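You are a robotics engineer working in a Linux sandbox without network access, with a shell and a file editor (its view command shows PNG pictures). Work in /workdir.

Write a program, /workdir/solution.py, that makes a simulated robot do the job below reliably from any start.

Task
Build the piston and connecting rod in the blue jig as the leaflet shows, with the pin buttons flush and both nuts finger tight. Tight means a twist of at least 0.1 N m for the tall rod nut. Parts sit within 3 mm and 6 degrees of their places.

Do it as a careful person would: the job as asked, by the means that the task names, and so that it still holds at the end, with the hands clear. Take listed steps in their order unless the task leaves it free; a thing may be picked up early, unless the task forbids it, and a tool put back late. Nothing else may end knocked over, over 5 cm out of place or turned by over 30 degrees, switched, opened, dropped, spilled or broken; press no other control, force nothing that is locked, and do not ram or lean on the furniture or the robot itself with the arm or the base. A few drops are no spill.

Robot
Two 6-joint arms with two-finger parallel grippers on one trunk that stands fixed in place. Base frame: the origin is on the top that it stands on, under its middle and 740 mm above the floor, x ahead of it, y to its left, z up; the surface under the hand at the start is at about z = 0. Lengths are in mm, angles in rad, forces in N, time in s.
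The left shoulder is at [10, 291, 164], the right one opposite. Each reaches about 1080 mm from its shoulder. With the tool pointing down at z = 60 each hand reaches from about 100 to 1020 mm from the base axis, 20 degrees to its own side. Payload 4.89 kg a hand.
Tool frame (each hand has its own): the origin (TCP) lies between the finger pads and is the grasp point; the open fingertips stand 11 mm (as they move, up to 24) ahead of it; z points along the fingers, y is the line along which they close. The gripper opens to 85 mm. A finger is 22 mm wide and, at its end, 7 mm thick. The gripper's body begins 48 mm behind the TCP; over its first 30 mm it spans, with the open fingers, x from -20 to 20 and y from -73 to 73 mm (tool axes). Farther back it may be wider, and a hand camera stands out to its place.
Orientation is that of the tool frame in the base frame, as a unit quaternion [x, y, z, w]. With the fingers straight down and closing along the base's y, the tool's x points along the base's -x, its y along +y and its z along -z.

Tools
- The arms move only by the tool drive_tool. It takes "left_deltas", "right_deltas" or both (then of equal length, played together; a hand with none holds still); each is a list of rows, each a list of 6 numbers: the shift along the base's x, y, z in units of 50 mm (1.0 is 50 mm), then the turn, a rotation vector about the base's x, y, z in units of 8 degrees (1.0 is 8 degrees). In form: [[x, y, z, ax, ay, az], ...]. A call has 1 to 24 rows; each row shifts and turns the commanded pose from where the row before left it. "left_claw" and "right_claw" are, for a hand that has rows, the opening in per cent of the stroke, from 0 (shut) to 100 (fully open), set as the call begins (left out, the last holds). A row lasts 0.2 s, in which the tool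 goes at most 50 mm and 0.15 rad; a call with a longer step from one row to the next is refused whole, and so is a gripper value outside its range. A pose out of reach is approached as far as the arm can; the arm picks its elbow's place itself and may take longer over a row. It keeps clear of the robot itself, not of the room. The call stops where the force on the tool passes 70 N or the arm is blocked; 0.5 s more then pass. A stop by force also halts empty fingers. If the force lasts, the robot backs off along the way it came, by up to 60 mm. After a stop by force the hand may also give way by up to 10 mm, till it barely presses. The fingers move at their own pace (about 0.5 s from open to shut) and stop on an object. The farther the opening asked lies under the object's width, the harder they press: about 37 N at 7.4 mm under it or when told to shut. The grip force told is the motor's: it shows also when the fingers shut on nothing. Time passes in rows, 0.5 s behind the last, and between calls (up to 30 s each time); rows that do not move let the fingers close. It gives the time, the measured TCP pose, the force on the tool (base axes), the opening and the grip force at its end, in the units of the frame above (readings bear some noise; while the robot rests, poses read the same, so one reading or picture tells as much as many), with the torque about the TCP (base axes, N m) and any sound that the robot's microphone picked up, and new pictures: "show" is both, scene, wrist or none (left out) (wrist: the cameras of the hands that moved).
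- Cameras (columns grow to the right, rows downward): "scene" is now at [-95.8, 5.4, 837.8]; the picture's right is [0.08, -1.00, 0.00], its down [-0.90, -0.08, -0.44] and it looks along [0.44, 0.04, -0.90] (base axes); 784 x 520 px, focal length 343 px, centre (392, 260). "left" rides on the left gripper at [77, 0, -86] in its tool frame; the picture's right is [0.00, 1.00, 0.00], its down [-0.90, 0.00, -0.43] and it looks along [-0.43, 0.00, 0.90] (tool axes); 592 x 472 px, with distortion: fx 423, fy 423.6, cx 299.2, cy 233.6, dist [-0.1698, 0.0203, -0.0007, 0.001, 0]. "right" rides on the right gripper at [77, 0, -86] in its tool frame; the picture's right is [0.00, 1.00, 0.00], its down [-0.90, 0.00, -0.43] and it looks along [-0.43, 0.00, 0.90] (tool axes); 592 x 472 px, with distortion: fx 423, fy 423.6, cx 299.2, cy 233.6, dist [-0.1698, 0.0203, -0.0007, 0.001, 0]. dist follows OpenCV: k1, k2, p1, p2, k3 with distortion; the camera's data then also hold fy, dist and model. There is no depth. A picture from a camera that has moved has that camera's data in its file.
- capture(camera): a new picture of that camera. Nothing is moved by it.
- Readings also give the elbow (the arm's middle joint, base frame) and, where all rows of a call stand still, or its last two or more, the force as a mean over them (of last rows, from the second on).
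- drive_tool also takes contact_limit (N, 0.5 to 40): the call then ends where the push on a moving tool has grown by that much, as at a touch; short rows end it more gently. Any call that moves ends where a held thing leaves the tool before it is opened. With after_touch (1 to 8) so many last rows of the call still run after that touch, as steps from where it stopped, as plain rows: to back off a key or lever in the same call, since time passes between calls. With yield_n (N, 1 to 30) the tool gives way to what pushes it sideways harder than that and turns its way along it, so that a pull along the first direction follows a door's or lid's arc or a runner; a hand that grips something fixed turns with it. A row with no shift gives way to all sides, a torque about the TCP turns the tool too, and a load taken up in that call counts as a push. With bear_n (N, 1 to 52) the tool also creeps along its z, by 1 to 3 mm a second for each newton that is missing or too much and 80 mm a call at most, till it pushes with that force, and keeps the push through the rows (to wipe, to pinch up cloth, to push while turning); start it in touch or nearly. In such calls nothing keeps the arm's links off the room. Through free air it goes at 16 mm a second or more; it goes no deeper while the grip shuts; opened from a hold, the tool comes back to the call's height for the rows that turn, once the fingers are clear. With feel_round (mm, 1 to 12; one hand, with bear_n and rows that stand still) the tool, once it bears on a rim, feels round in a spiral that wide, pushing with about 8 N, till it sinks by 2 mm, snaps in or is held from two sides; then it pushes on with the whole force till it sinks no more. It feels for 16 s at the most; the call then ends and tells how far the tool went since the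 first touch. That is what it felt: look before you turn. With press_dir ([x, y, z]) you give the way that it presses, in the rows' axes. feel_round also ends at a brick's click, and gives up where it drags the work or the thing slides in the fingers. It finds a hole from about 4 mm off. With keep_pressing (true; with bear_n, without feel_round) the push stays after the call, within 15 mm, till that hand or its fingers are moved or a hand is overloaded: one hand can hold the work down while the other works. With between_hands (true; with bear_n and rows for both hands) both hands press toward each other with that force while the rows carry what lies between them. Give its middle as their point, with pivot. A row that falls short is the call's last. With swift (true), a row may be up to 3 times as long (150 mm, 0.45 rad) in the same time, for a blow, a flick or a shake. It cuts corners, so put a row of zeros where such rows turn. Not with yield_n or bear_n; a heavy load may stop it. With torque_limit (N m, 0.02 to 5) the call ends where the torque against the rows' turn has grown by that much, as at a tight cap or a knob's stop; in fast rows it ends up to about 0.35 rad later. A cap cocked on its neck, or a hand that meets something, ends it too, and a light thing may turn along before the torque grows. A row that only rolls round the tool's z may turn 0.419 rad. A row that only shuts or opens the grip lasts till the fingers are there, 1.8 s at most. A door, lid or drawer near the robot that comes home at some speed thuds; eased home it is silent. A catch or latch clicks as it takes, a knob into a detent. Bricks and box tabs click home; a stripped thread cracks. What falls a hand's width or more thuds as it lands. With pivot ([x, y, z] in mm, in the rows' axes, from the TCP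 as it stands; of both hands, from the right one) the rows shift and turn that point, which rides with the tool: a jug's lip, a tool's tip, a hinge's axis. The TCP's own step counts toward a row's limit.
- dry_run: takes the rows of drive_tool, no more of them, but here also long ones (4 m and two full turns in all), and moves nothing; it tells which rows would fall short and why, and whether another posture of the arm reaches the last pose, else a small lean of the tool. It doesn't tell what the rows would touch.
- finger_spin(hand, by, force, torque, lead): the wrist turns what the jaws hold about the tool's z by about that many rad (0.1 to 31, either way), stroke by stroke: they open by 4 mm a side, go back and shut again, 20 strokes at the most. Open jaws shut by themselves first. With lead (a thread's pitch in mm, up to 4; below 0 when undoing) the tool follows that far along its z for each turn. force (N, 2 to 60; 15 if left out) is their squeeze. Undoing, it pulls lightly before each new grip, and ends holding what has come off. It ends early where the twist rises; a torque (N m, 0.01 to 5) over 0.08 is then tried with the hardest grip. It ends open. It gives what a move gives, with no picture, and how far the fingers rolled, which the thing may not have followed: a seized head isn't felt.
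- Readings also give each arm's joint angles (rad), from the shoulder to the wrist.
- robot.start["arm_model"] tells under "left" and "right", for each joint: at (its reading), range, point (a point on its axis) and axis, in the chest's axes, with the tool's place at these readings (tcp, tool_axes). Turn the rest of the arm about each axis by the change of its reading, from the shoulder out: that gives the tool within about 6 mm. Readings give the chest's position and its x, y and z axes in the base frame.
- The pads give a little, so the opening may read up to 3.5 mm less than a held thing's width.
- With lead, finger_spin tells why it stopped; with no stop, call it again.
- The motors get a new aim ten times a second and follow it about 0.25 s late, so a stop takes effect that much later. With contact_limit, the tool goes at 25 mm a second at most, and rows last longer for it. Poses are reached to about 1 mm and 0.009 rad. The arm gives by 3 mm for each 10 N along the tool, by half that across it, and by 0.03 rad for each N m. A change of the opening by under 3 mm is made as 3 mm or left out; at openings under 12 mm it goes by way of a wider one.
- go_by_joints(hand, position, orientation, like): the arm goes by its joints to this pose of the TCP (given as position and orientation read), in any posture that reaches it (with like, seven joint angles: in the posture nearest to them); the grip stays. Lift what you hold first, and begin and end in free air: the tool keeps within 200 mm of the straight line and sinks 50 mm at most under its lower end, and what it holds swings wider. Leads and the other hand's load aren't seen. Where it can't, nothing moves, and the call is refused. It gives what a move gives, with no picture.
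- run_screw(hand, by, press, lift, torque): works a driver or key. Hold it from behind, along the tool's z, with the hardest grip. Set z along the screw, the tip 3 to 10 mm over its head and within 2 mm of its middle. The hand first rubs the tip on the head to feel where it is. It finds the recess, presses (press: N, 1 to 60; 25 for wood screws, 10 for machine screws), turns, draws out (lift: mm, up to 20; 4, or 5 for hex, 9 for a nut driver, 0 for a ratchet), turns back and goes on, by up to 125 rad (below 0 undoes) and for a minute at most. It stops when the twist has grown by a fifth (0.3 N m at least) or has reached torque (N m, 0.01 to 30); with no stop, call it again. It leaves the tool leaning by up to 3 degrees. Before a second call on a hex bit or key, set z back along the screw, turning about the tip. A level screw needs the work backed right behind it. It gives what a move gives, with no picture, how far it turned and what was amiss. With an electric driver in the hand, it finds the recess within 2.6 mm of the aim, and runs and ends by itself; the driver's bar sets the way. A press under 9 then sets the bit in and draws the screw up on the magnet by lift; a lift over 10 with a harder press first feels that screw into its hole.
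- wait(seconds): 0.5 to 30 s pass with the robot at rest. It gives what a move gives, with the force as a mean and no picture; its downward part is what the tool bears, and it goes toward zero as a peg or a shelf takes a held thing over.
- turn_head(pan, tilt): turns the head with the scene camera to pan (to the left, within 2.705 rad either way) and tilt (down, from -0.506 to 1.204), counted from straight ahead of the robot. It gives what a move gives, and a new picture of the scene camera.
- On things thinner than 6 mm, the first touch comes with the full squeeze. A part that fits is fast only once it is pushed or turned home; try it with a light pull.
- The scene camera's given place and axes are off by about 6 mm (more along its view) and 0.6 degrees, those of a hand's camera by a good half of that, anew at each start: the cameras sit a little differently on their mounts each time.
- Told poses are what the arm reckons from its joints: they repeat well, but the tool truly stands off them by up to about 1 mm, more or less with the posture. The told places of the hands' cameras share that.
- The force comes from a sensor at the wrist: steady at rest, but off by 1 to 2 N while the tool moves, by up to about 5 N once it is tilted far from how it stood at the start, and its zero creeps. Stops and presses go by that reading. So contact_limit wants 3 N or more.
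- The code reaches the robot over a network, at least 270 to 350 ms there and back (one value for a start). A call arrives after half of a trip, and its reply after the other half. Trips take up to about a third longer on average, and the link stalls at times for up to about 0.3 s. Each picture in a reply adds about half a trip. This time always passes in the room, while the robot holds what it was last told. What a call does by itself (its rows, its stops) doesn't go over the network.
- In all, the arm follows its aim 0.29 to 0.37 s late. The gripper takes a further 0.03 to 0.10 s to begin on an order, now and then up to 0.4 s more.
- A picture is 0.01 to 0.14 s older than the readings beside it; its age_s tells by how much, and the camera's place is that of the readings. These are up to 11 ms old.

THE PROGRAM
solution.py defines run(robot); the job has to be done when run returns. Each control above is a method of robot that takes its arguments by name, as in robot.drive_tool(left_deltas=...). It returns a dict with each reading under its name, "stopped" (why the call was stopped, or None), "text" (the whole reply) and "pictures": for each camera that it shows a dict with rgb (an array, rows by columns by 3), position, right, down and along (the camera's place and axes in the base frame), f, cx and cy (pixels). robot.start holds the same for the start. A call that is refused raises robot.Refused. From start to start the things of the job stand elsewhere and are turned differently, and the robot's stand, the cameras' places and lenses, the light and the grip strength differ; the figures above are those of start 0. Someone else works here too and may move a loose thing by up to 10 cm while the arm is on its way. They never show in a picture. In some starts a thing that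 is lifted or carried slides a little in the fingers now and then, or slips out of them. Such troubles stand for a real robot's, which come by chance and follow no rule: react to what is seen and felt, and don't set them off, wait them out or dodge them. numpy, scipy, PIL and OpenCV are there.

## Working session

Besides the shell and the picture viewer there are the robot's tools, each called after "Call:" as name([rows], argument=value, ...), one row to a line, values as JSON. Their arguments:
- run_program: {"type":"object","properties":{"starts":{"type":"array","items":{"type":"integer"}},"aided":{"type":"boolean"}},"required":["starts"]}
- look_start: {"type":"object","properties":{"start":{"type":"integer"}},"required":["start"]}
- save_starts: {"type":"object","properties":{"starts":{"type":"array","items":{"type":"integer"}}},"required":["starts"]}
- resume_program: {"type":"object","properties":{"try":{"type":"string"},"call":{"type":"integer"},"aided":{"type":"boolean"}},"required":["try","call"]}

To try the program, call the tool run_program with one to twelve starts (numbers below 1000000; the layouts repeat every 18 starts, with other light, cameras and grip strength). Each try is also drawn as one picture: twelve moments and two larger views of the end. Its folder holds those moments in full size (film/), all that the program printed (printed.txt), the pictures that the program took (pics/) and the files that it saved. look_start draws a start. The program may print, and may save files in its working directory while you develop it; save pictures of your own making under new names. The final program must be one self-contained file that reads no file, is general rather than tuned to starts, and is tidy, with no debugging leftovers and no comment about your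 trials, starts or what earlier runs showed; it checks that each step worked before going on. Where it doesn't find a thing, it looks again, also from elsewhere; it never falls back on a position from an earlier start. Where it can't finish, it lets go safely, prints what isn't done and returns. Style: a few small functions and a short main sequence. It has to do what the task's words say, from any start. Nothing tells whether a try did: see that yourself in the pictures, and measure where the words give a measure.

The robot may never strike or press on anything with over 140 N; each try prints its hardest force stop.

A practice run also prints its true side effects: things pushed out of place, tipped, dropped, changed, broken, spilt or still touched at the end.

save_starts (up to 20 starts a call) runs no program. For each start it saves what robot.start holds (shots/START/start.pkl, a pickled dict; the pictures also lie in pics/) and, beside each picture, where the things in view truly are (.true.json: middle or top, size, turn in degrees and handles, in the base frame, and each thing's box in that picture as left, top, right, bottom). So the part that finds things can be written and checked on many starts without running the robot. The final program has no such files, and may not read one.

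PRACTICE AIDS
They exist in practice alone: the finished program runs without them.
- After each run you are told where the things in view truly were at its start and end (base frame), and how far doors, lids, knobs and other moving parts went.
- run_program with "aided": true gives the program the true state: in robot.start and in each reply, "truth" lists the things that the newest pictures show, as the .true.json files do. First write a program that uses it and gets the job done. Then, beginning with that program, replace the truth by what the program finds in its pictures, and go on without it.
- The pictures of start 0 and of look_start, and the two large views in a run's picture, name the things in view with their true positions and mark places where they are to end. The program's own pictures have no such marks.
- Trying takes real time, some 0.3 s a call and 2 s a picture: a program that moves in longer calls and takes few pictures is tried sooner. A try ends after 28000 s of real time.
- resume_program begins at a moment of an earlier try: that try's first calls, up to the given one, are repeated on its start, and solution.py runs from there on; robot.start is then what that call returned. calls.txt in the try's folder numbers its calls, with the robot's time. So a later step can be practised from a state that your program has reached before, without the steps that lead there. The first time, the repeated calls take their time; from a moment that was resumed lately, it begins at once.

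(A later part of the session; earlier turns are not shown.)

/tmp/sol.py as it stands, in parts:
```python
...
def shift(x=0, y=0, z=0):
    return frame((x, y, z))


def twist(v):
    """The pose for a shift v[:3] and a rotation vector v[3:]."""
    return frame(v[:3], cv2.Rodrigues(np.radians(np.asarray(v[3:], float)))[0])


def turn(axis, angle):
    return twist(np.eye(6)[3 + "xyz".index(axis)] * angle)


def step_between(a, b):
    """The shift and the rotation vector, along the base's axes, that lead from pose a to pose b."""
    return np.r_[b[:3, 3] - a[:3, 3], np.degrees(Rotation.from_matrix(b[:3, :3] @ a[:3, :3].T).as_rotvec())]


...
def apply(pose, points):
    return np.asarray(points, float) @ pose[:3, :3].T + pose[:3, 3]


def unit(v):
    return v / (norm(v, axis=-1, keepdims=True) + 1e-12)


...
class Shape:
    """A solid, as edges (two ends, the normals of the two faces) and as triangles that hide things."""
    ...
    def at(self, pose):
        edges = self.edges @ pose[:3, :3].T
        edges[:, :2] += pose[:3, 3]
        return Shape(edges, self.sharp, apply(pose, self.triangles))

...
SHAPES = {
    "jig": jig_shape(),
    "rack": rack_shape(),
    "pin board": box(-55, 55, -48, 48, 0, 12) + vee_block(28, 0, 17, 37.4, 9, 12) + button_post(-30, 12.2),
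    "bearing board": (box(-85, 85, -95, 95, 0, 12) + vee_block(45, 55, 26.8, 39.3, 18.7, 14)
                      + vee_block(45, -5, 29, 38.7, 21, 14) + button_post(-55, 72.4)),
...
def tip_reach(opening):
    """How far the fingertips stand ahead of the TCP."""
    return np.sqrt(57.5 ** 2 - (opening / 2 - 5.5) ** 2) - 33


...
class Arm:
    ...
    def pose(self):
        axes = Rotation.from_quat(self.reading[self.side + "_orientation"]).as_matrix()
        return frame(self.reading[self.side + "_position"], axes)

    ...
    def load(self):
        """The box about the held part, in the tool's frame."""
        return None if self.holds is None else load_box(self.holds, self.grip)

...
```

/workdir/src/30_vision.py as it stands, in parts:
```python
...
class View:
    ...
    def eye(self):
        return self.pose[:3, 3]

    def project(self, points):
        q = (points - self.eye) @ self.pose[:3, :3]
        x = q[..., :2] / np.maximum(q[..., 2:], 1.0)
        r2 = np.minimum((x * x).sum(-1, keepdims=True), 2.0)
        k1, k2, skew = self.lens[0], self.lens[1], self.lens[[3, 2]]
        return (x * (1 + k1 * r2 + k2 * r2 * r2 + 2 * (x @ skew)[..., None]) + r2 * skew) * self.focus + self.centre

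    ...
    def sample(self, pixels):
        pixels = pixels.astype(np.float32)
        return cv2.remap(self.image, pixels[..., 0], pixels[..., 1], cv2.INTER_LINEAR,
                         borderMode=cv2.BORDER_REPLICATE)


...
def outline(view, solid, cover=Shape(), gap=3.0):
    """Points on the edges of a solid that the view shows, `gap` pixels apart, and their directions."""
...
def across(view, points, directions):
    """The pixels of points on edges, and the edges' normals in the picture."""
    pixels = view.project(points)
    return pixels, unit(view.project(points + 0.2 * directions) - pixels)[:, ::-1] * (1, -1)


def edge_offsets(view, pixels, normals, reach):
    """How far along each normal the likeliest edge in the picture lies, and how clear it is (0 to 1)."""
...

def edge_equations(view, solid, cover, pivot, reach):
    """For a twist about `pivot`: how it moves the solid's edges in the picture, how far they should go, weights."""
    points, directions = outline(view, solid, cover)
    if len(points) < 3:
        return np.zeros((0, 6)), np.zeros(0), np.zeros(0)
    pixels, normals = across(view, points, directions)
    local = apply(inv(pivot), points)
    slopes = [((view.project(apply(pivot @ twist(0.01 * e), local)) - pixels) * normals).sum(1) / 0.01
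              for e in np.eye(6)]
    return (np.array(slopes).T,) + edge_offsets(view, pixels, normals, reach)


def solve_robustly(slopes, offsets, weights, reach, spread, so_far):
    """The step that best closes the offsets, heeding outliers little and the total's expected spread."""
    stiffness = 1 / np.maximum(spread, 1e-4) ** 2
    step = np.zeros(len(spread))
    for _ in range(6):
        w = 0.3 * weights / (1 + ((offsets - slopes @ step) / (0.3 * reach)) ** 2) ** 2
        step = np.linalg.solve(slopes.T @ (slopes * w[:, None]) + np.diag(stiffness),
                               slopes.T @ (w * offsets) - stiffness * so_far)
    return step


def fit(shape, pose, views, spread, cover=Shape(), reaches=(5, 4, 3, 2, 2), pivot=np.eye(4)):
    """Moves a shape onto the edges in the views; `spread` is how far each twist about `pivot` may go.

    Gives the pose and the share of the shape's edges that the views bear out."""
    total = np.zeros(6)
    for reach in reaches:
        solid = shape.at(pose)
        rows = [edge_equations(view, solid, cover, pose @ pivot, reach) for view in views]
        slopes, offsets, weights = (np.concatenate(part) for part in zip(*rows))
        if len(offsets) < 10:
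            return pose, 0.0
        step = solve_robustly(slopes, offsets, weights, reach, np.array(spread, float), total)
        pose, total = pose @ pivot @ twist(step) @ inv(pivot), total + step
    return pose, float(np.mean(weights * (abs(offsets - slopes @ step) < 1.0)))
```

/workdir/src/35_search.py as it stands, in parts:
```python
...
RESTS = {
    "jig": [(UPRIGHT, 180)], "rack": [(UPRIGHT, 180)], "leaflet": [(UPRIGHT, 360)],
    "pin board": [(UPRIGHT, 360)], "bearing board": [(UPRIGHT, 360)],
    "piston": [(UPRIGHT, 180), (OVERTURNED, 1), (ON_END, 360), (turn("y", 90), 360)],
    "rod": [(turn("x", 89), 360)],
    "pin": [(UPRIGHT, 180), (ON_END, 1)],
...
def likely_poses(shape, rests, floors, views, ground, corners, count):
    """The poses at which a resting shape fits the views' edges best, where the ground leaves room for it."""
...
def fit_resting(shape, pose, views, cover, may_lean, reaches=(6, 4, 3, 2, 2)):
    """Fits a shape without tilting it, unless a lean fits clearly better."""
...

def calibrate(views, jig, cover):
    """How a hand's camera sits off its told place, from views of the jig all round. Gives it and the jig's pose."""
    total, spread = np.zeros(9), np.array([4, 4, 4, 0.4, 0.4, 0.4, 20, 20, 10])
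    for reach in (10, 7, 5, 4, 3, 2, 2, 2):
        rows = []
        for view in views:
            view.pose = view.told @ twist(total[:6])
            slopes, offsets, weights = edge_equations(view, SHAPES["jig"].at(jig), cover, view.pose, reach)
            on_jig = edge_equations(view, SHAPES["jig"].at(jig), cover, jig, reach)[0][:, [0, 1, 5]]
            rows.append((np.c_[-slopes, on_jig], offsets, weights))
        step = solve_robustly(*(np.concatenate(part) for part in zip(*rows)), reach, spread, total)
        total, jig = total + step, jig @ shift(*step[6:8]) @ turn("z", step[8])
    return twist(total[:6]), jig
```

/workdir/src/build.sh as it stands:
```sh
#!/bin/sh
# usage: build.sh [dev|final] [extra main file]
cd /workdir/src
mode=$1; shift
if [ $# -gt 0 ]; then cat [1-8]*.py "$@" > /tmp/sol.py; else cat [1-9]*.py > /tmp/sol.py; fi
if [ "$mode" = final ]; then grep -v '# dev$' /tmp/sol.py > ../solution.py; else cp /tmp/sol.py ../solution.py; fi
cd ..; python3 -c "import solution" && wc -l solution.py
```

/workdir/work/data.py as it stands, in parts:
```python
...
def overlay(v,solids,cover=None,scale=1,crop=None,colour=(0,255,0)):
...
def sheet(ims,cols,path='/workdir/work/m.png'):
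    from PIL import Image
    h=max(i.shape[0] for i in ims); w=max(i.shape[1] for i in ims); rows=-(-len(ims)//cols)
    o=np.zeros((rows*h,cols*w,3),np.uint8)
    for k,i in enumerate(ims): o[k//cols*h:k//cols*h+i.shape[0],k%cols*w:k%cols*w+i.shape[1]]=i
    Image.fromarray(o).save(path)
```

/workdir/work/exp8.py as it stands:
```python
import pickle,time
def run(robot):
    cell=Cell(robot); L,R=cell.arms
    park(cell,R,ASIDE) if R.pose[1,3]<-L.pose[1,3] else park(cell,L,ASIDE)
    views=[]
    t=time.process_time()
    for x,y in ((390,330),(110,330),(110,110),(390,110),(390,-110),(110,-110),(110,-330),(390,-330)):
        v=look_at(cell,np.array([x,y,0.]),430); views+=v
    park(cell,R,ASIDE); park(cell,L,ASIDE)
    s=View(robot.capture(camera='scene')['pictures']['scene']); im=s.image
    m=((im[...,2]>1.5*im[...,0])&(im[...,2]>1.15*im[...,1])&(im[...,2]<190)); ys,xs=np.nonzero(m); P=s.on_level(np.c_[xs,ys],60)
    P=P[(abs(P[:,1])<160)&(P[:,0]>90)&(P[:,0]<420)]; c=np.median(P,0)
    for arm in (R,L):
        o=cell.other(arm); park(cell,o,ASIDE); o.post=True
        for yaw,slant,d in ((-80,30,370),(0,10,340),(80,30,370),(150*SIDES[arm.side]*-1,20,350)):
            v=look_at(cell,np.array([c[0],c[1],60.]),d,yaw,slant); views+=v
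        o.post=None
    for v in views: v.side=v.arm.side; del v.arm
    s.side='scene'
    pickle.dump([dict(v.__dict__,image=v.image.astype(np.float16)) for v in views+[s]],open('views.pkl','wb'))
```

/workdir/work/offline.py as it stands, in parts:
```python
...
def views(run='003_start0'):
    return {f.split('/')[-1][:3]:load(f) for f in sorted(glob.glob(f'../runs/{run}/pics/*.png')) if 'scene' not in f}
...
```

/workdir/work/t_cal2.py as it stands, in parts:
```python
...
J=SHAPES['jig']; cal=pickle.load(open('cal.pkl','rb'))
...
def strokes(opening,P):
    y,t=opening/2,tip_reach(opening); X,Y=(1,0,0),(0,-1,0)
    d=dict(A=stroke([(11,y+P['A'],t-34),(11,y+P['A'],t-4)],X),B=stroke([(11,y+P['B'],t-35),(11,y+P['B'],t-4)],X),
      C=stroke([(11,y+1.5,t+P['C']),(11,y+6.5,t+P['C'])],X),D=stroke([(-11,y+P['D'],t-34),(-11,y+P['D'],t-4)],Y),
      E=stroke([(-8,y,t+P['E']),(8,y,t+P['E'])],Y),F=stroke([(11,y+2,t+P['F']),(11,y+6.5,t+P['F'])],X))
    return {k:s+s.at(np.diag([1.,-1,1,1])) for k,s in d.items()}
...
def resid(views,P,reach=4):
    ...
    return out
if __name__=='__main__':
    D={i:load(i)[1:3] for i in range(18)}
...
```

View /workdir/work/m.png

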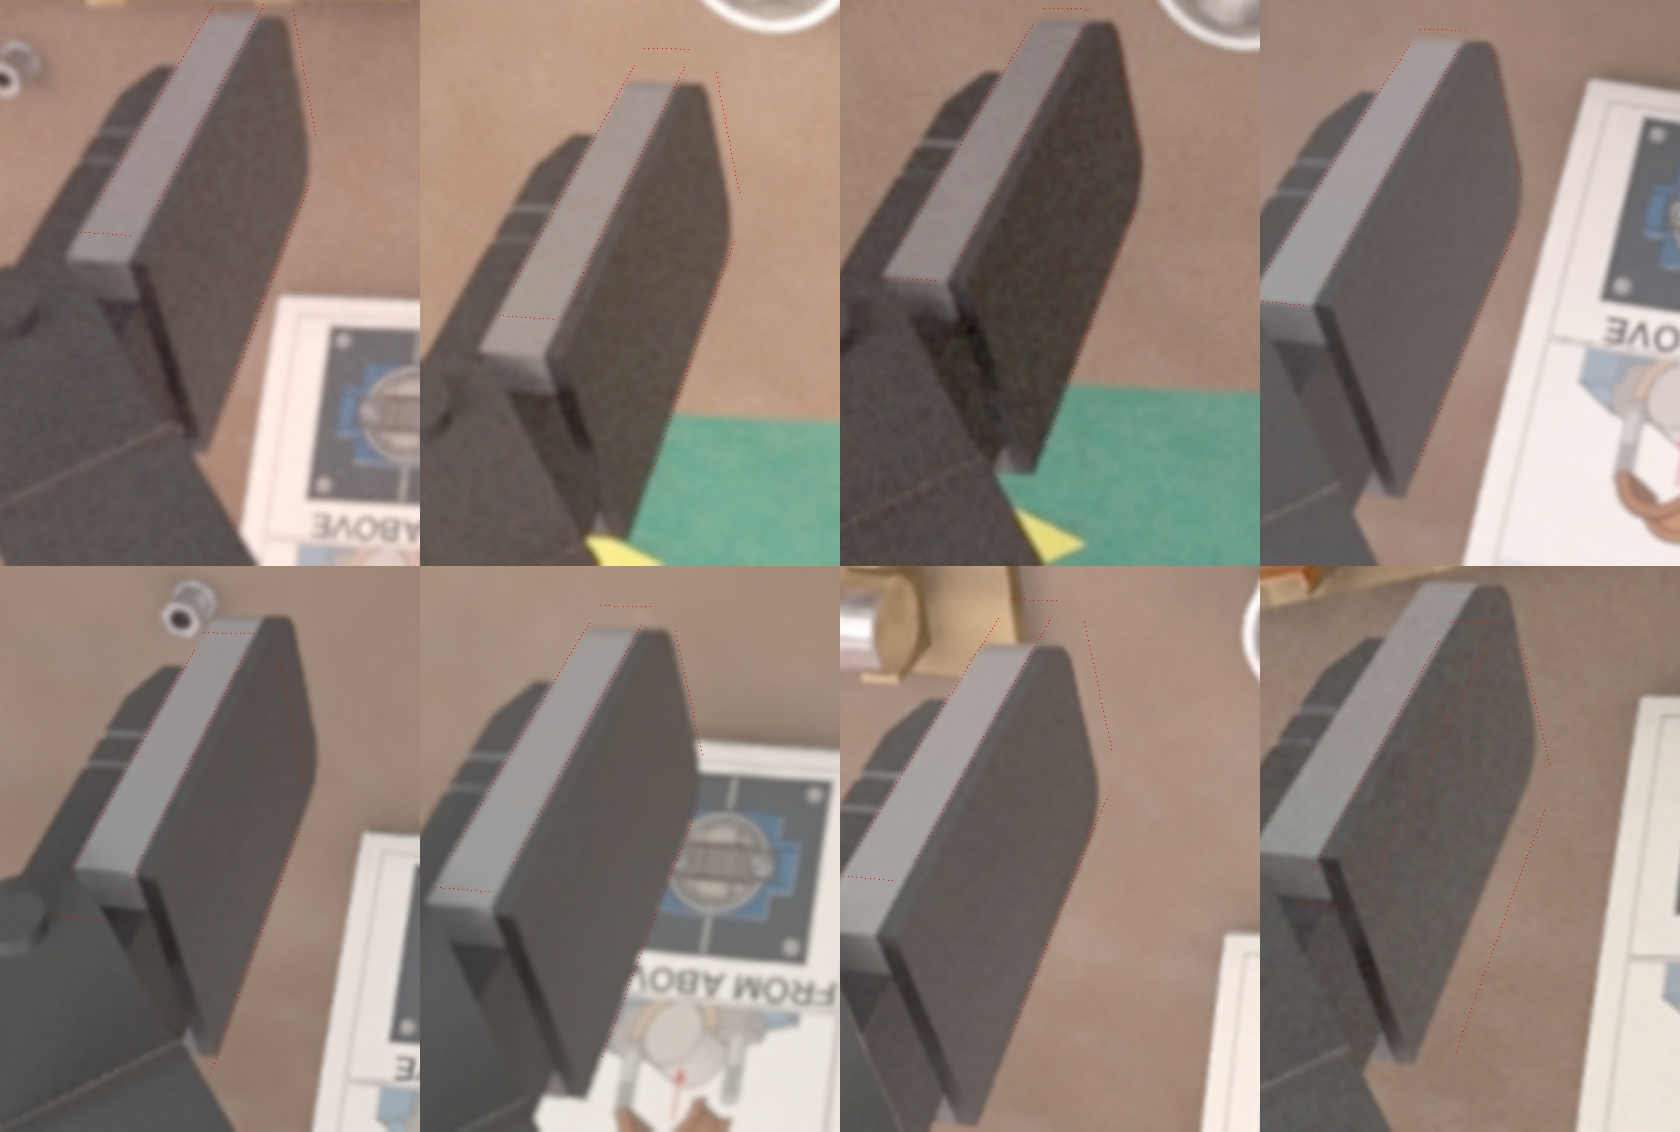

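```bash
cd /workdir/work; cat > t_cal3.py <<'E'
from t_cal2 import *
def cal3(views,jig,P,nuis=0.5):
    n=len(views); pads=sum(strokes(views[0].opening,P).values(),Shape())
    us=[copy.copy(v) for v in views]
    for u in us: u.blind=np.zeros((0,3,3)); u.pose=u.told
    u=us[0]
    c=[fit(pads,u.tool@shift(*d),[u],(5,5,5,.01,.01,.01),reaches=(12,8,5,3,2)) for d in product((-6,-2,2,6),(-4,0,4),(-9,-6,-3,0,3,6,9))]
    seen,q=max(c,key=lambda e:e[1])
    total=np.zeros(9+3*n); spread=np.r_[4,4,4,.4,.4,.4,20,20,10,[nuis]*(3*n)]
    total[:3]=(u.tool[:3,3]-seen[:3,3])@u.told[:3,:3]
    for it,reach in enumerate((8,5,4,3,2,2)):
        rows=[]
        for k,(view,u) in enumerate(zip(views,us)):
            u.pose=view.pose=view.told@twist(total[:6])
            s,o,w=edge_equations(view,J.at(shift(*total[9+3*k:12+3*k])@jig),Shape(),view.pose,reach)
            g=edge_equations(view,J.at(shift(*total[9+3*k:12+3*k])@jig),Shape(),shift(*jig[:3,3]),reach)[0]
            rows.append((np.c_[-s,g[:,[0,1,5]],np.kron(np.eye(n)[k],g[:,:3])],o,w))
            s,o,w=edge_equations(u,pads.at(view.tool),Shape(),view.pose,min(reach,4))
            rows.append((np.c_[-s,np.zeros((len(o),3+3*n))],o,w))
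        step=solve_robustly(*(np.concatenate(p) for p in zip(*rows)),reach,spread,total)
        total,jig=total+step,shift(*step[6:8])@jig@turn('z',step[8])
    return total,jig,q
if __name__=='__main__':
    P={'A':6.49,'B':1.42,'C':-2.4,'D':0,'E':-0.1,'F':-37}
    D={i:load(i)[1:3] for i in range(18)}
    for rnd in range(2):
        R=[];M=[];LR=[];N=[];Q=[]
        for i in range(18):
            js=[]
            for vs in D[i]:
                t,j,q=cal3(vs,cal[i][0],P); Q.append(q); R.append(list(resid(vs,P).values())); M.append(t[:6]); js.append(j); N.append(t[9:].reshape(-1,3))
            LR.append(step_between(*js)[[0,1,5]])
        R=np.array(R); print('res',np.nanmedian(R,0),np.nanstd(R,0),'mount',np.mean(M,0),np.std(M,0),'LR',np.mean(LR,0),np.std(LR,0),'nuis',np.mean(np.concatenate(N),0),np.std(np.concatenate(N),0))
        for k,d in zip(P,np.nanmedian(R,0)): P[k]=round(float(P[k]+d),2)
        print(P)
    print(np.c_[M,R,Q,np.mean(N,1)[:,2]])
E
time OMP_NUM_THREADS=1 OPENBLAS_NUM_THREADS=1 python3 t_cal3.py
```

```text
res [ 0.    0.01 -0.63 -0.02 -0.09 -0.  ] [0.03 0.03 0.68 0.13 0.88 0.45] mount [-0.69  0.76 -0.54  0.04  0.03 -0.01] [1.8  2.21 4.2  0.27 0.17 0.17] LR [-0.08  0.09 -0.03] [1.5  1.36 0.13] nuis [ 0.   -0.   -0.07] [0.27 0.31 0.27]
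{'A': 6.49, 'B': 1.43, 'C': -3.03, 'D': -0.02, 'E': -0.19, 'F': -37.0}
res [ 0.    0.   -0.32  0.01 -0.08 -0.  ] [0.02 0.04 0.67 0.12 1.01 0.5 ] mount [-0.52  0.93 -0.35  0.06  0.01 -0.01] [2.02 2.17 4.25 0.28 0.17 0.17] LR [-0.07  0.09 -0.02] [1.51 1.34 0.13] nuis [ 0.   -0.   -0.08] [0.26 0.31 0.28]
{'A': 6.49, 'B': 1.43, 'C': -3.35, 'D': -0.01, 'E': -0.27, 'F': -37.0}
[[ -1.93   4.55  -9.19   0.09   0.18  -0.05   0.03  -0.03   0.07   0.02  -2.38   0.44   0.83  -0.13]
 [ -1.95  -0.27   0.61   0.08   0.16  -0.07  -0.02   0.02  -1.3   -0.     0.89   0.27   0.91  -0.03]
 [ -2.72  -0.71  -5.19   0.22  -0.03   0.05   0.02  -0.01  -0.45   0.01  -2.9    0.43   0.92  -0.09]
 [ -1.2    0.56   2.18   0.18   0.05   0.41  -0.02   0.01  -0.37   0.01  -0.59   0.02   0.87  -0.02]
 [ -1.64   2.51  -1.61  -0.34  -0.21  -0.01   0.02  -0.    -0.07   0.01   0.71  -0.     0.91   0.01]
 [  0.94   0.1    0.67   0.37  -0.02  -0.13   0.    -0.01  -0.81   0.03  -0.08  -0.7    0.94  -0.21]
 [ -1.11   0.84   3.92   0.28  -0.11  -0.31   0.01   0.01   0.49  -0.04  -0.52   0.27   0.81  -0.1 ]
 [ -2.81   1.9    3.73  -0.22   0.01  -0.2    0.    -0.     0.49  -0.01   0.38   0.65   0.89  -0.07]
 [ -1.25   4.05   3.26  -0.13   0.    -0.19   0.     0.02  -1.14  -0.02  -0.09  -0.65   0.85  -0.29]
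 [  0.18  -3.69  10.09  -0.31   0.01   0.03  -0.01   0.01  -0.69  -0.01  -0.04  -0.57   0.87  -0.19]
 [ -4.03   0.31  -3.54   0.1    0.42  -0.05   0.04  -0.05  -0.85   0.02  -0.05  -0.77   0.89  -0.25]
 [ -1.32  -0.95   0.79  -0.07   0.17   0.04   0.01  -0.01  -0.72   0.01  -0.07  -0.74   0.92  -0.3 ]
 [  4.89   3.36   4.31   0.68  -0.4   -0.24  -0.04   0.22  -0.18   0.73   0.05  -0.2    0.5    0.07]
 [  1.6   -0.25  -2.69   0.33  -0.2   -0.03  -0.01   0.03   0.14  -0.02   0.8    0.01   0.93   0.48]
 [ -0.01  -0.01  -0.1   -0.18   0.19  -0.13   0.05  -0.04  -0.91   0.02  -0.11  -0.86   0.81  -0.31]
 [ -1.27   4.78  -3.83  -0.36  -0.1   -0.06  -0.01   0.03  -1.    -0.02  -0.11  -0.85   0.93  -0.42]
 [ -0.64   3.13  -0.73   0.59   0.08  -0.05   0.05  -0.06   0.05   0.04   0.81  -0.     0.94   0.34]
 [ -1.89   0.48  -5.73   0.3   -0.2    0.13  -0.01   0.02   0.07  -0.     0.87   0.     0.98   0.33]
 [  3.71   2.49   1.68   0.17   0.03   0.17   0.03  -0.03  -0.81   0.03  -3.4    0.79   0.91  -0.1 ]
 [  0.95   0.38  -0.23  -0.21  -0.16  -0.13  -0.02   0.02   1.66  -0.     0.14   0.22   0.89  -0.06]
 [  1.47   0.26   1.05   0.05  -0.02   0.04  -0.01   0.03   0.12  -0.05   0.88   0.01   0.81   0.52]
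 [ -2.95  -2.17  -2.59  -0.24  -0.13   0.17   0.01  -0.02   0.07   0.01   0.74  -0.     0.84   0.33]
 [ -1.45   6.07  -7.56  -0.01   0.21   0.31  -0.01   0.03   0.19  -0.02  -0.89   0.55   0.8   -0.1 ]
 [ -0.09   4.98  -0.63   0.16   0.2   -0.06  -0.02   0.01   0.91   0.01   0.49   0.45   0.91   0.01]
 [  0.26  -0.11  -2.66   0.49   0.02  -0.     0.03  -0.04  -1.     0.02  -0.24  -0.9    0.84  -0.51]
 [ -0.61   1.31  -0.49  -0.02  -0.     0.35   0.    -0.02  -1.42   0.04  -0.93   0.01   0.87  -0.1 ]
 [  0.07   2.07  -1.11  -0.02   0.12  -0.07   0.     0.03  -0.05  -0.04   0.8   -0.01   0.87   0.12]
 [  1.62  -1.89   0.22   0.53  -0.14  -0.09   0.     0.01   0.04  -0.01   0.73  -0.01   0.89   0.26]
 [ -2.84   1.48 -11.99   0.37  -0.11   0.2    0.02  -0.02   0.35   0.02  -0.04   0.49   0.81  -0.12]
 [ -0.17  -1.5    7.91  -0.34  -0.11  -0.05   0.    -0.01  -0.86   0.02  -0.14  -0.73   0.9   -0.41]
 [ -0.06   0.21  -0.58  -0.07   0.23   0.19   0.02   0.01  -0.26  -0.02   0.65  -0.09   0.78  -0.28]
 [ -0.34   1.68   0.87   0.05  -0.22  -0.06   0.01  -0.01  -0.89   0.01  -0.1   -0.76   0.89  -0.28]
 [ -4.99   0.22   0.57   0.07  -0.06   0.11   0.02  -0.01  -0.18  -0.01  -1.59   0.17   0.81  -0.1 ]
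 [  3.38  -0.91   4.22  -0.41   0.1   -0.13  -0.01   0.01  -0.87  -0.02  -0.1   -0.76   0.91  -0.35]
 [ -0.71  -1.24   2.13   0.02   0.19  -0.19  -0.01   0.02  -0.84  -0.03  -0.11  -0.85   0.84  -0.34]
 [  0.35  -0.74  -0.45   0.1    0.18  -0.33  -0.    -0.    -1.41   0.01  -0.61  -0.42   0.85  -0.12]]
real	2m6.207s
user	2m5.239s
sys	0m0.784s
```

```bash
cd /workdir/work; sed -i "s/P={'A':6.49,'B':1.42,'C':-2.4,'D':0,'E':-0.1,'F':-37}/P={'A':6.49,'B':1.42,'C':-3.6,'D':0,'E':0,'F':-37.6}/; s/for rnd in range(2)/for rnd in range(1)/; s/product((-6,-2,2,6),(-4,0,4),(-9,-6,-3,0,3,6,9))/product((-5,0,5),(-3,3),range(-12,13,2))/" t_cal3.py; time OMP_NUM_THREADS=1 OPENBLAS_NUM_THREADS=1 python3 t_cal3.py
```

```text
res [ 0.01  0.   -0.08 -0.02 -0.08  0.01] [0.08 0.04 0.35 0.44 0.81 0.26] mount [-0.49  0.23  0.13 -0.01  0.01 -0.05] [2.41 2.98 4.01 0.42 0.22 0.26] LR [-0.04  0.07 -0.05] [1.49 1.37 0.31] nuis [-0.   -0.   -0.16] [0.3  0.31 0.35]
{'A': 6.5, 'B': 1.42, 'C': -3.68, 'D': -0.02, 'E': -0.08, 'F': -37.59}
[[-2.28  3.29 -6.67  0.05  0.26 -0.23  0.03 -0.02 -0.29 -0.   -0.16  0.01  0.85 -0.63]
 [-1.92 -2.17  4.27 -0.03  0.15 -0.06 -0.01  0.03 -0.17 -0.03 -0.1   0.    0.97 -0.52]
 [-2.8  -2.13 -2.5   0.13 -0.02 -0.01  0.02 -0.01 -0.1  -0.01 -0.15  0.01  0.92 -0.51]
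 [-1.11 -1.36  5.89  0.07  0.04  0.47 -0.02  0.02 -0.06 -0.01 -0.17 -0.    0.88 -0.43]
 [-1.66  2.77 -2.08 -0.33 -0.2  -0.03  0.01 -0.   -0.04 -0.01  0.    0.03  0.97  0.14]
 [ 0.98  0.05  0.8   0.38 -0.03 -0.11 -0.   -0.01 -0.11  0.01 -0.11  0.01  0.95 -0.26]
 [-3.17  3.88  6.57  0.79  0.05  0.33 -0.11  0.11 -0.61  0.76  1.81  0.02  0.5   0.01]
 [-2.79 -0.31  7.99 -0.35  0.   -0.19  0.01  0.01 -0.17 -0.03 -0.11  0.01  0.96 -0.4 ]
 [-1.29  4.03  3.34 -0.12  0.01 -0.22 -0.01  0.03 -0.42 -0.05 -0.13  0.04  0.88 -0.29]
 [-3.53 -5.47  4.51 -0.61  0.55 -0.14  0.13 -0.03 -0.22 -0.7  -0.12  0.57  0.48 -0.21]
 [-4.07  0.22 -3.36  0.1   0.43 -0.08  0.04 -0.03 -0.09 -0.   -0.03  0.01  0.95 -0.29]
 [-1.29 -1.02  0.92 -0.07  0.16  0.06  0.01 -0.   -0.   -0.01 -0.12  0.    0.96 -0.35]
 [ 1.71  1.78 -1.47  0.22  0.02 -0.24  0.01  0.02  0.06 -0.04  0.12  0.01  0.88  0.41]
 [-1.67 -4.27 -4.66 -0.24  0.24  0.03  0.05 -0.07 -0.72 -0.76 -0.02  0.02  0.49  0.06]
 [-0.07 -0.14  0.14 -0.19  0.21 -0.15  0.05 -0.02 -0.03 -0.   -0.03 -0.01  0.88 -0.37]
 [-1.22  4.67 -3.62 -0.36 -0.12 -0.03 -0.01  0.04 -0.19 -0.04 -0.06 -0.02  0.98 -0.48]
 [ 2.1   4.68  4.53  0.83 -0.2  -0.34 -0.1   0.06  0.23  0.78 -0.03  0.04  0.49 -0.  ]
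 [-1.88  0.78 -6.28  0.32 -0.2   0.14 -0.01  0.03  0.06 -0.02  0.1   0.    0.98  0.37]
 [ 3.71  0.8   4.89  0.07  0.03  0.16  0.04 -0.03 -0.16  0.   -0.12  0.02  0.93 -0.5 ]
 [ 1.01 -1.8   3.91 -0.35 -0.16 -0.07 -0.02  0.03 -0.05 -0.03 -0.14  0.01  0.97 -0.41]
 [ 1.46  0.57  0.49  0.08 -0.02  0.03 -0.    0.04  0.1  -0.07  0.08 -0.01  0.91  0.49]
 [-2.95 -1.91 -3.08 -0.23 -0.13  0.17  0.01 -0.01  0.1  -0.01  0.02  0.05  0.9   0.43]
 [ 1.75  9.47 -5.03  0.52 -0.21  0.24 -0.29  0.03  0.32  0.62  1.84  0.24  0.49 -0.03]
 [ 3.76  1.01 -2.09 -0.4  -0.36  0.15  0.12 -0.04 -0.7  -0.68 -0.34 -0.5   0.51 -0.31]
 [ 2.76  3.64 -0.7   1.04 -0.25 -0.46 -0.06  0.09  0.4   0.81 -0.04  0.05  0.44 -0.05]
 [-0.54  0.34  1.44 -0.05 -0.01  0.39  0.01 -0.01 -0.13  0.01 -0.14 -0.01  0.88 -0.7 ]
 [-2.47 -1.26 -4.14 -0.58  0.34  0.37  0.05 -0.08  0.52 -0.93  2.64  0.75  0.52  0.05]
 [ 1.65 -1.63 -0.28  0.54 -0.14 -0.07 -0.    0.02  0.08 -0.03 -0.    0.02  0.94  0.41]
 [-2.7  -1.42 -6.66  0.15 -0.14  0.28  0.02 -0.   -0.25 -0.02 -0.12  0.    0.84 -0.39]
 [-3.67 -3.44  2.47 -0.7   0.37 -0.08  0.16 -0.02 -0.1  -0.67 -0.06  0.64  0.5  -0.16]
 [ 1.93  3.33  2.48  0.47  0.1  -0.53 -0.1   0.09 -1.21  0.79 -1.86 -0.03  0.48 -0.17]
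 [ 2.01 -1.05 -3.58 -0.53 -0.44 -0.65  0.09 -0.03  0.09 -0.83  0.64 -0.91  0.48  0.07]
 [-5.17 -2.34  5.42 -0.12 -0.01  0.03  0.02  0.01 -0.07 -0.04 -0.09  0.02  0.87 -0.34]
 [ 3.31 -0.98  4.35 -0.41  0.12 -0.16 -0.    0.03 -0.16 -0.04 -0.11  0.02  0.95 -0.37]
 [ 2.31 -3.8  -2.78 -0.56 -0.2  -0.42  0.08 -0.03  0.01 -0.78  0.38 -0.14  0.49  0.15]
 [ 0.33 -0.52 -0.89  0.1   0.19 -0.34 -0.    0.01  0.79 -0.01 -2.34  0.19  0.52 -0.05]]
real	1m8.206s
user	1m7.044s
sys	0m0.964s
```

```bash
cd /workdir; python3 - <<'E'
import json,glob,pickle
for i in range(18):
    t=json.load(open(f'shots/{i}/pics/000_scene.true.json')); t=t if isinstance(t,list) else t.get('things',t)
    s=pickle.load(open(f'shots/{i}/start.pkl','rb'))
    p=[e for e in t if 'piston' in e['name']]
    print(i,p and {k:v for k,v in p[0].items() if k in('centre','size','foot_top_z')},s['chest position'],[round(s['pictures'][k]['f'],1) for k in ('left','right')])
E
cd work; python3 - <<'E'
import re
s=open('t_cal3.py').read()
a=s.index('    c=[fit(pads'); b=s.index('    total=np.zeros')
s=s[:a]+'''    pts,dirs=outline(u,pads.at(u.tool),gap=5); nrm=across(u,pts,dirs)[1]
    sh=np.mgrid[-9:9:.8,-9:9:.8,-15:15:.8].reshape(3,-1).T
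    px=u.project(pts+(sh@u.told[:3,:3].T)[:,None])
    sc=sum(np.clip(norm(w.sample(px+2*nrm)-w.sample(px-2*nrm),axis=2)/20,0,1).mean(1) for w in us)/n
    q=sc.max(); d=sh[sc.argmax()]
'''+s[b:]
s=s.replace("total[:3]=(u.tool[:3,3]-seen[:3,3])@u.told[:3,:3]","total[:3]=-d")
s=s.replace("total=np.zeros(9+3*n); spread=np.r_[4,4,4,.4,.4,.4,20,20,10,[nuis]*(3*n)]","total=np.zeros(10+3*n); spread=np.r_[4,4,4,.4,.4,.4,20,20,10,[nuis]*(3*n),5]")
s=s.replace("np.kron(np.eye(n)[k],g[:,:3])]","np.kron(np.eye(n)[k],g[:,:3]),g[:,2]]").replace("3+3*n))]","4+3*n))]").replace("shift(*step[6:8])@jig","shift(*step[6:8],step[-1])@jig")
s=s.replace("N.append(t[9:].reshape(-1,3))","N.append(t[9:-1].reshape(-1,3)); Z.append(j[2,3])").replace("Q=[]","Q=[];Z=[]").replace("np.mean(N,1)[:,2]]","Z]").replace("'C':-3.6","'C':-3.7")
open('t_cal3.py','w').write(s)
E
time OMP_NUM_THREADS=1 OPENBLAS_NUM_THREADS=1 python3 t_cal3.py
```

```text
0 {'centre': [457.0, 57.0, 24.0], 'size': [56.0, 56.0, 48.0], 'foot_top_z': [0.0, 48.0]} [-0.1, 0.1, 164.1] [423.0, 423.0]
1 {'centre': [286.0, -147.0, 24.0], 'size': [56.0, 56.0, 48.0], 'foot_top_z': [0.0, 48.0]} [-0.2, 0.1, 164.0] [423.0, 423.0]
2 {'centre': [304.0, -27.0, 24.0], 'size': [56.0, 56.0, 48.0], 'foot_top_z': [0.0, 48.0]} [0.0, -0.0, 164.0] [423.0, 423.0]
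3 {'centre': [142.0, -119.0, 24.0], 'size': [56.0, 56.0, 48.0], 'foot_top_z': [0.0, 48.0]} [0.0, -0.1, 164.0] [423.0, 423.0]
4 {'centre': [383.0, -116.0, 24.0], 'size': [56.0, 56.0, 48.0], 'foot_top_z': [0.0, 48.0]} [-0.1, 0.1, 164.0] [423.0, 423.0]
5 {'centre': [54.0, 191.0, 24.0], 'size': [56.0, 56.0, 48.0], 'foot_top_z': [0.0, 48.0]} [0.0, -0.0, 164.0] [423.0, 423.0]
6 {'centre': [153.0, -171.0, 24.0], 'size': [56.0, 56.0, 48.0], 'foot_top_z': [0.0, 48.0]} [0.1, 0.1, 164.2] [423.0, 423.0]
7 {'centre': [406.0, -26.0, 24.0], 'size': [56.0, 56.0, 48.0], 'foot_top_z': [0.0, 48.0]} [-0.2, 0.1, 164.1] [423.0, 423.0]
8 {'centre': [408.0, 103.0, 24.0], 'size': [56.0, 56.0, 48.0], 'foot_top_z': [0.0, 48.0]} [-0.1, 0.2, 163.9] [423.0, 423.0]
9 {'centre': [353.0, -77.0, 24.0], 'size': [56.0, 56.0, 48.0], 'foot_top_z': [0.0, 48.0]} [-0.1, 0.2, 164.2] [423.0, 423.0]
10 {'centre': [127.0, 129.0, 24.0], 'size': [56.0, 56.0, 48.0], 'foot_top_z': [0.0, 48.0]} [0.1, 0.2, 164.1] [423.0, 423.0]
11 {'centre': [81.0, -158.0, 24.0], 'size': [56.0, 56.0, 48.0], 'foot_top_z': [0.0, 48.0]} [0.1, -0.1, 164.2] [423.0, 423.0]
12 {'centre': [458.0, 214.0, 24.0], 'size': [56.0, 56.0, 48.0], 'foot_top_z': [0.0, 48.0]} [-0.0, -0.1, 164.0] [423.0, 423.0]
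13 {'centre': [408.0, 177.0, 24.0], 'size': [56.0, 56.0, 48.0], 'foot_top_z': [0.0, 48.0]} [0.2, 0.0, 164.0] [423.0, 423.0]
14 {'centre': [435.0, -42.0, 24.0], 'size': [56.0, 56.0, 48.0], 'foot_top_z': [0.0, 48.0]} [0.0, 0.1, 163.8] [423.0, 423.0]
15 {'centre': [397.0, 239.0, 24.0], 'size': [56.0, 56.0, 48.0], 'foot_top_z': [0.0, 48.0]} [-0.1, 0.1, 163.9] [423.0, 423.0]
16 {'centre': [476.0, -17.0, 24.0], 'size': [56.0, 56.0, 48.0], 'foot_top_z': [0.0, 48.0]} [-0.0, -0.2, 164.1] [423.0, 423.0]
17 {'centre': [435.0, -16.0, 24.0], 'size': [56.0, 56.0, 48.0], 'foot_top_z': [0.0, 48.0]} [-0.1, -0.1, 164.0] [423.0, 423.0]
res [ 0.    0.01  0.04 -0.02 -0.03  0.01] [0.02 0.02 0.08 0.02 0.04 0.01] mount [-0.62  0.31  0.79  0.09  0.03 -0.02] [1.86 2.   4.23 0.23 0.16 0.19] LR [-0.12  0.04 -0.07] [1.49 1.39 0.11] nuis [-0. -0. -0.] [0.16 0.13 0.1 ]
{'A': 6.49, 'B': 1.43, 'C': -3.66, 'D': -0.02, 'E': -0.03, 'F': -37.59}
[[-2.34  3.46 -6.64  0.15  0.28 -0.26  0.02 -0.02 -0.11 -0.   -0.06  0.04  0.96  0.01]
 [-1.94 -1.9   4.21  0.15  0.15 -0.08 -0.01  0.03  0.03 -0.03 -0.03 -0.    0.97 -0.64]
 [-2.85 -1.86 -2.52  0.29  0.   -0.01  0.01 -0.01  0.11 -0.01 -0.06  0.02  0.98 -0.15]
 [-1.11 -1.13  5.84  0.22  0.03  0.47 -0.02  0.03  0.13 -0.01 -0.09  0.01  0.98 -0.94]
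 [-1.65  2.76 -2.1  -0.34 -0.21 -0.02  0.01  0.    0.   -0.01 -0.03  0.02  0.98  0.41]
 [ 0.97  0.07  0.81  0.39 -0.03 -0.11 -0.01 -0.01 -0.    0.01 -0.08  0.02  0.98 -0.91]
 [-1.11 -0.76  7.46  0.35 -0.1  -0.29  0.01  0.03  0.14 -0.07  0.02 -0.02  0.97 -0.47]
 [-2.77  0.    7.92 -0.14 -0.   -0.18  0.01  0.01  0.05 -0.03 -0.03  0.    0.97 -1.04]
 [-1.39  4.55  3.27  0.21  0.04 -0.26 -0.01  0.03 -0.09 -0.04 -0.01  0.01  0.97 -0.67]
 [ 0.12 -3.12  9.94  0.08  0.03  0.01 -0.02  0.03  0.15 -0.03 -0.11  0.01  0.95 -0.83]
 [-4.09  0.3  -3.37  0.15  0.44 -0.08  0.04 -0.03  0.03 -0.   -0.01  0.01  0.99 -0.63]
 [-1.29 -0.99  0.94 -0.05  0.16  0.06  0.01  0.    0.14 -0.01 -0.09  0.02  0.98 -0.36]
 [ 1.64  1.57 -1.46  0.09  0.05 -0.24  0.01  0.02  0.05 -0.04  0.04 -0.01  0.97 -0.41]
 [ 1.63 -0.07 -3.23  0.27 -0.21 -0.02 -0.02  0.04  0.15 -0.04 -0.02 -0.    0.98 -1.16]
 [-0.08 -0.09  0.15 -0.16  0.21 -0.15  0.04 -0.02  0.07 -0.01 -0.    0.01  0.97 -0.95]
 [-1.21  4.71 -3.6  -0.33 -0.12 -0.03 -0.01  0.04 -0.09 -0.04 -0.03  0.01  0.98 -1.05]
 [-0.67  2.95 -1.22  0.32  0.09 -0.05  0.05 -0.05  0.    0.01 -0.04  0.04  0.98 -0.74]
 [-1.85  0.26 -6.2   0.02 -0.21  0.14 -0.    0.03 -0.01 -0.02 -0.01  0.01  0.99 -1.27]
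 [ 3.69  1.08  4.85  0.25  0.04  0.17  0.03 -0.03  0.04  0.01 -0.04  0.01  0.98 -0.29]
 [ 1.06 -1.46  3.83 -0.13 -0.18 -0.07 -0.02  0.03  0.17 -0.03 -0.06 -0.    0.99 -0.96]
 [ 1.39  0.38  0.5  -0.04  0.01  0.02 -0.01  0.04  0.1  -0.07  0.02 -0.03  0.97 -0.21]
 [-2.96 -1.97 -3.11 -0.28 -0.13  0.16  0.01 -0.01  0.11 -0.01 -0.05  0.01  0.94 -1.55]
 [-1.33  4.18 -3.37  0.07  0.19  0.38 -0.01  0.04  0.03 -0.05  0.02 -0.01  0.97 -0.48]
 [-0.15  2.73  4.24  0.21  0.21 -0.1  -0.02  0.03 -0.   -0.01 -0.04  0.01  0.97 -0.96]
 [ 0.26 -0.13 -2.39  0.56  0.02 -0.    0.03 -0.03  0.01  0.01 -0.07  0.03  0.98 -0.66]
 [-0.49  0.45  1.45  0.03 -0.04  0.4   0.   -0.01  0.07  0.01 -0.07  0.01  0.97 -0.93]
 [ 0.04  2.31 -1.64 -0.04  0.13 -0.08  0.    0.04 -0.   -0.06  0.03 -0.01  0.98 -1.1 ]
 [ 1.63 -1.66 -0.3   0.51 -0.14 -0.08 -0.    0.02  0.15 -0.03 -0.04 -0.    0.97 -0.76]
 [-2.66 -0.87 -6.76  0.47 -0.15  0.29  0.02 -0.    0.04 -0.02 -0.   -0.01  0.95 -0.87]
 [-0.12 -1.3   7.98 -0.16 -0.14 -0.05 -0.01  0.    0.04 -0.   -0.09  0.01  0.97 -1.14]
 [-0.09  0.46 -1.03 -0.05  0.23  0.17  0.01  0.01 -0.13 -0.04 -0.02  0.02  0.97  0.16]
 [-0.26  1.64  1.05  0.07 -0.24 -0.02  0.01  0.   -0.05 -0.01 -0.06  0.02  0.96 -0.66]
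 [-5.15 -1.89  5.29  0.17 -0.02  0.04  0.02  0.    0.15 -0.04 -0.02 -0.01  0.97  0.26]
 [ 3.31 -0.64  4.28 -0.2   0.12 -0.16 -0.01  0.02  0.06 -0.04 -0.04  0.    0.96 -0.37]
 [-0.75 -1.32  2.37  0.03  0.2  -0.21 -0.01  0.04  0.06 -0.05 -0.02 -0.01  0.96 -0.47]
 [ 0.26 -1.39  1.06  0.14  0.2  -0.38 -0.    0.01 -0.   -0.01 -0.05  0.02  0.96 -1.46]]
real	1m9.570s
user	1m4.702s
sys	0m10.544s
```

```bash
cd /workdir
python3 - <<'E'
p='/workdir/src/30_vision.py'; s=open(p).read()
a=s.index('def edge_equations'); b=s.index('def solve_robustly')
s=s[:a]+'''def edge_support(view, points, directions, shifts):
    """For each of the shifts, how well it lays these edge points on the picture's edges (0 to 1)."""
    normals = 2 * across(view, points, directions)[1]
    pixels = view.project(points + shifts[:, None])
    return np.clip(norm(view.sample(pixels + normals) - view.sample(pixels - normals), axis=2) / 20, 0, 1).mean(1)


def edge_equations(view, points, directions, pivot, reach):
    """For a twist about `pivot`: how it moves edge points in the picture, how far they should go, and weights."""
    if len(points) < 3:
        return np.zeros((0, 6)), np.zeros(0), np.zeros(0)
    pixels, normals = across(view, points, directions)
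    local = apply(inv(pivot), points)
    slopes = [((view.project(apply(pivot @ twist(0.01 * e), local)) - pixels) * normals).sum(1) / 0.01
              for e in np.eye(6)]
    return (np.array(slopes).T,) + edge_offsets(view, pixels, normals, reach)


'''+s[b:]
s=s.replace("rows = [edge_equations(view, solid, cover, pose @ pivot, reach) for view in views]","rows = [edge_equations(view, *outline(view, solid, cover), pose @ pivot, reach) for view in views]")
open(p,'w').write(s)
p='/workdir/src/35_search.py'; s=open(p).read()
a=s.index('def calibrate')
s=s[:a]+'''def pad_edges(view):
    """Points on those edges of the finger pads that their own camera sees best, and their directions."""
    ends = np.array([(11, 6.5, -34), (11, 6.5, -4), (11, 1.4, -35), (11, 1.4, -4), (-11, 0, -34), (-11, 0, -4),
                     (11, 1.5, -3.7), (11, 6.5, -3.7), (11, 2, -37.6), (11, 6.5, -37.6), (-8, 0, 0), (8, 0, 0)])
    ends += (0, view.opening / 2, tip_reach(view.opening))
    ends = apply(view.tool, np.r_[ends, ends * (1, -1, 1)])
    return np.linspace(ends[::2], ends[1::2], 8).reshape(-1, 3), np.tile(unit(ends[1::2] - ends[::2]), (8, 1))


def calibrate(views, jig):
    """How a hand's camera sits off its told place, from its pads and the jig. Gives that and the jig's pose."""
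    shifts = np.mgrid[-9:9:0.8, -9:9:0.8, -16:16:0.8].reshape(3, -1).T
    support = sum(edge_support(view, *pad_edges(view), shifts @ view.told[:3, :3].T) for view in views[:3])
    total, spread = np.r_[-shifts[support.argmax()], np.zeros(7)], np.array([4, 4, 4, 0.4, 0.4, 0.4, 20, 20, 3, 10])
    for reach in (10, 8, 5, 4, 3, 2, 2):
        rows = []
        for view in views:
            view.pose = view.told @ twist(total[:6])
            edges = outline(view, SHAPES["jig"].at(jig))
            slopes, offsets, weights = edge_equations(view, *edges, view.pose, reach)
            rows.append((np.c_[-slopes, edge_equations(view, *edges, jig, reach)[0][:, [0, 1, 2, 5]]], offsets, weights))
            slopes, offsets, weights = edge_equations(view, *pad_edges(view), view.pose, min(reach, 4))
            rows.append((np.c_[-slopes, np.zeros((len(slopes), 4))], offsets, weights))
        step = solve_robustly(*(np.concatenate(part) for part in zip(*rows)), reach, spread, total)
        total, jig = total + step, jig @ shift(*step[6:9]) @ turn("z", step[9])
    return twist(total[:6]), jig
'''
open(p,'w').write(s)
E
src/build.sh dev /workdir/work/exp8.py; cd work; cat > t_cal.py <<'E'
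from data import *
import time
np.set_printoptions(precision=2,suppress=True,linewidth=200)
J=S.SHAPES['jig']; out={}
for i in range(18):
    sv,r,l,sc=load(i); t=time.time()
    ps=S.likely_poses(J,S.RESTS['jig'],[0],[sv[2],sv[3]],S.Shape(),S.BENCH,3)
    c=[S.fit_resting(J,p,[sv[2],sv[3]],S.Shape(),False,(10,7,5,3,3)) for p in ps]; jig,q=max(c,key=lambda e:e[1]); t1=time.time()-t
    ml,jl=S.calibrate(l,jig); mr,jr=S.calibrate(r,jig)
    ql=S.fit(J,jl,l,[.01]*6,reaches=(2,))[1]; qr=S.fit(J,jr,r,[.01]*6,reaches=(2,))[1]
    print(i,jl[:3,3],'l-r',S.step_between(jl,jr)[[0,1,2,5]],'q',round(ql,2),round(qr,2),S.step_between(np.eye(4),ml),S.step_between(np.eye(4),mr),round(time.time()-t,1))
    out[i]=(jl,jr,ml,mr)
pickle.dump(out,open('cal.pkl','wb'))
E
cat >> data.py <<'E'
def calibrated(i):
    jl,jr,ml,mr=pickle.load(open('/workdir/work/cal.pkl','rb'))[i]; sv,r,l,sc=load(i)
    jig=S.shift(z=-jl[2,3])@jl
    for v in sv+r+l:
        b=S.shift(*(jig-(jl if v.side=='left' else jr))[:3,3]); v.told=b@v.told; v.tool=b@v.tool; v.pose=v.told@(ml if v.side=='left' else mr)
    return jig,sv,r,l,sc
E
export OMP_NUM_THREADS=1 OPENBLAS_NUM_THREADS=1; python3 t_cal.py
```

```text
932 solution.py
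0 [271.79 -20.7   -0.58] l-r [-0.17  2.2   0.62  0.19] q 0.79 0.77 [-2.07 -1.88  4.19  0.16  0.21 -0.11] [-2.39  3.47 -6.65  0.16  0.3  -0.26] 4.0
1 [176.03 -29.01  -0.81] l-r [ 2.84 -0.23  0.62  0.04] q 0.8 0.77 [-1.06 -1.1   5.83  0.24  0.01  0.48] [-2.8  -1.84 -2.52  0.3  -0.01  0.01] 4.7
2 [178.44  68.95  -0.7 ] l-r [-1.53  0.63  1.19 -0.02] q 0.74 0.73 [ 0.98  0.06  0.8   0.38 -0.04 -0.12] [-1.69  2.75 -2.11 -0.35 -0.19 -0.03] 4.8
3 [272.5  -71.33  -1.16] l-r [-0.14  1.29  0.56 -0.02] q 0.77 0.79 [-2.69  0.04  7.9  -0.11 -0.04 -0.16] [-0.92 -0.75  7.44  0.37 -0.18 -0.25] 4.9
4 [271.83 -69.    -0.73] l-r [ 0.57 -1.    0.35  0.11] q 0.72 0.76 [ 0.24 -3.1   9.91  0.09 -0.03  0.03] [-1.34  4.48  3.28  0.16  0.02 -0.25] 5.4
5 [173.32 -20.5   -0.56] l-r [-1.88 -0.26  0.17  0.03] q 0.77 0.75 [-1.35 -0.95  0.92 -0.03  0.18  0.04] [-4.15  0.27 -3.34  0.13  0.46 -0.09] 4.8
6 [272.34 -19.13  -1.01] l-r [ 0.45 -1.15  0.32  0.12] q 0.8 0.79 [ 1.75 -0.05 -3.26  0.29 -0.25  0.02] [ 1.73  1.61 -1.46  0.12  0.02 -0.23] 4.7
7 [271.46 -19.33  -0.56] l-r [ 0.17  2.84 -0.21  0.12] q 0.79 0.35 [-1.3   4.69 -3.62 -0.35 -0.09 -0.05] [-0.03 -0.12  0.16 -0.18  0.19 -0.15] 5.9
8 [220.54  29.88  -1.14] l-r [1.61 1.35 0.44 0.11] q 0.79 0.73 [-1.87  0.27 -6.22  0.03 -0.21  0.13] [-0.73  2.95 -1.21  0.33  0.12 -0.06] 5.7
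9 [222.58 -20.62  -0.7 ] l-r [-1.55  0.24  0.28  0.03] q 0.8 0.73 [ 0.95 -1.46  3.81 -0.14 -0.15 -0.11] [3.65 1.11 4.84 0.26 0.05 0.16] 5.1
10 [272.38 -19.29  -1.36] l-r [-0.46 -1.71  1.3   0.04] q 0.7 0.79 [-3.06 -1.97 -3.11 -0.28 -0.1   0.14] [ 1.38  0.38  0.48 -0.04  0.02  0.02] 3.9
11 [221.83 -69.47  -1.  ] l-r [1.05 0.02 0.81 0.07] q 0.75 0.78 [-0.22  2.77  4.21  0.24  0.24 -0.11] [-1.32  4.16 -3.39  0.06  0.19  0.38] 4.4
12 [222.6 -68.7  -0.6] l-r [ 0.05 -2.47  0.18 -0.1 ] q 0.78 0.75 [-0.51  0.45  1.44  0.02 -0.03  0.4 ] [ 0.25 -0.15 -2.39  0.54  0.03  0.  ] 4.4
13 [271.94  80.9   -0.55] l-r [ 0.55 -1.95 -0.4  -0.07] q 0.79 0.81 [ 1.63 -1.63 -0.32  0.53 -0.13 -0.08] [-0.02  2.31 -1.65 -0.04  0.15 -0.09] 4.7
14 [270.93  29.38  -0.86] l-r [ 1.55  1.15  0.13 -0.02] q 0.75 0.77 [-0.18 -1.31  7.97 -0.18 -0.12 -0.08] [-2.73 -0.87 -6.77  0.47 -0.13  0.27] 4.7
15 [274.56 -22.11  -0.93] l-r [-3.03  2.28  0.91  0.43] q 0.73 0.77 [-0.31  1.7   1.03  0.11 -0.22 -0.03] [-0.12  0.48 -1.04 -0.04  0.25  0.16] 3.4
16 [270.09 -19.7   -0.33] l-r [ 2.67  0.82  0.54 -0.01] q 0.76 0.75 [ 3.37 -0.62  4.26 -0.19  0.1  -0.14] [-5.1  -1.88  5.29  0.18 -0.04  0.05] 3.6
17 [272.95 -20.34  -1.6 ] l-r [-0.73 -0.82  1.19  0.13] q 0.76 0.78 [ 0.13 -1.35  1.04  0.17  0.25 -0.42] [-0.79 -1.3   2.35  0.05  0.22 -0.22] 3.6
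```

```bash
cd /workdir/work; python3 - <<'E'
from data import *
jig,sv,r,l,sc=calibrated(7)
ims=[overlay(v,[S.SHAPES['jig'].at(jig)],scale=2,crop=(jig[:3,3]+(0,0,60),150)) for v in r[:3]+l[:1]]
jig,sv,r,l,sc=calibrated(16)
ims+=[overlay(v,[S.SHAPES['jig'].at(jig)],scale=2,crop=(jig[:3,3]+(0,0,60),150)) for v in r[:3]+l[:1]]
sheet(ims,4)
E
```

```text
(no output)
```

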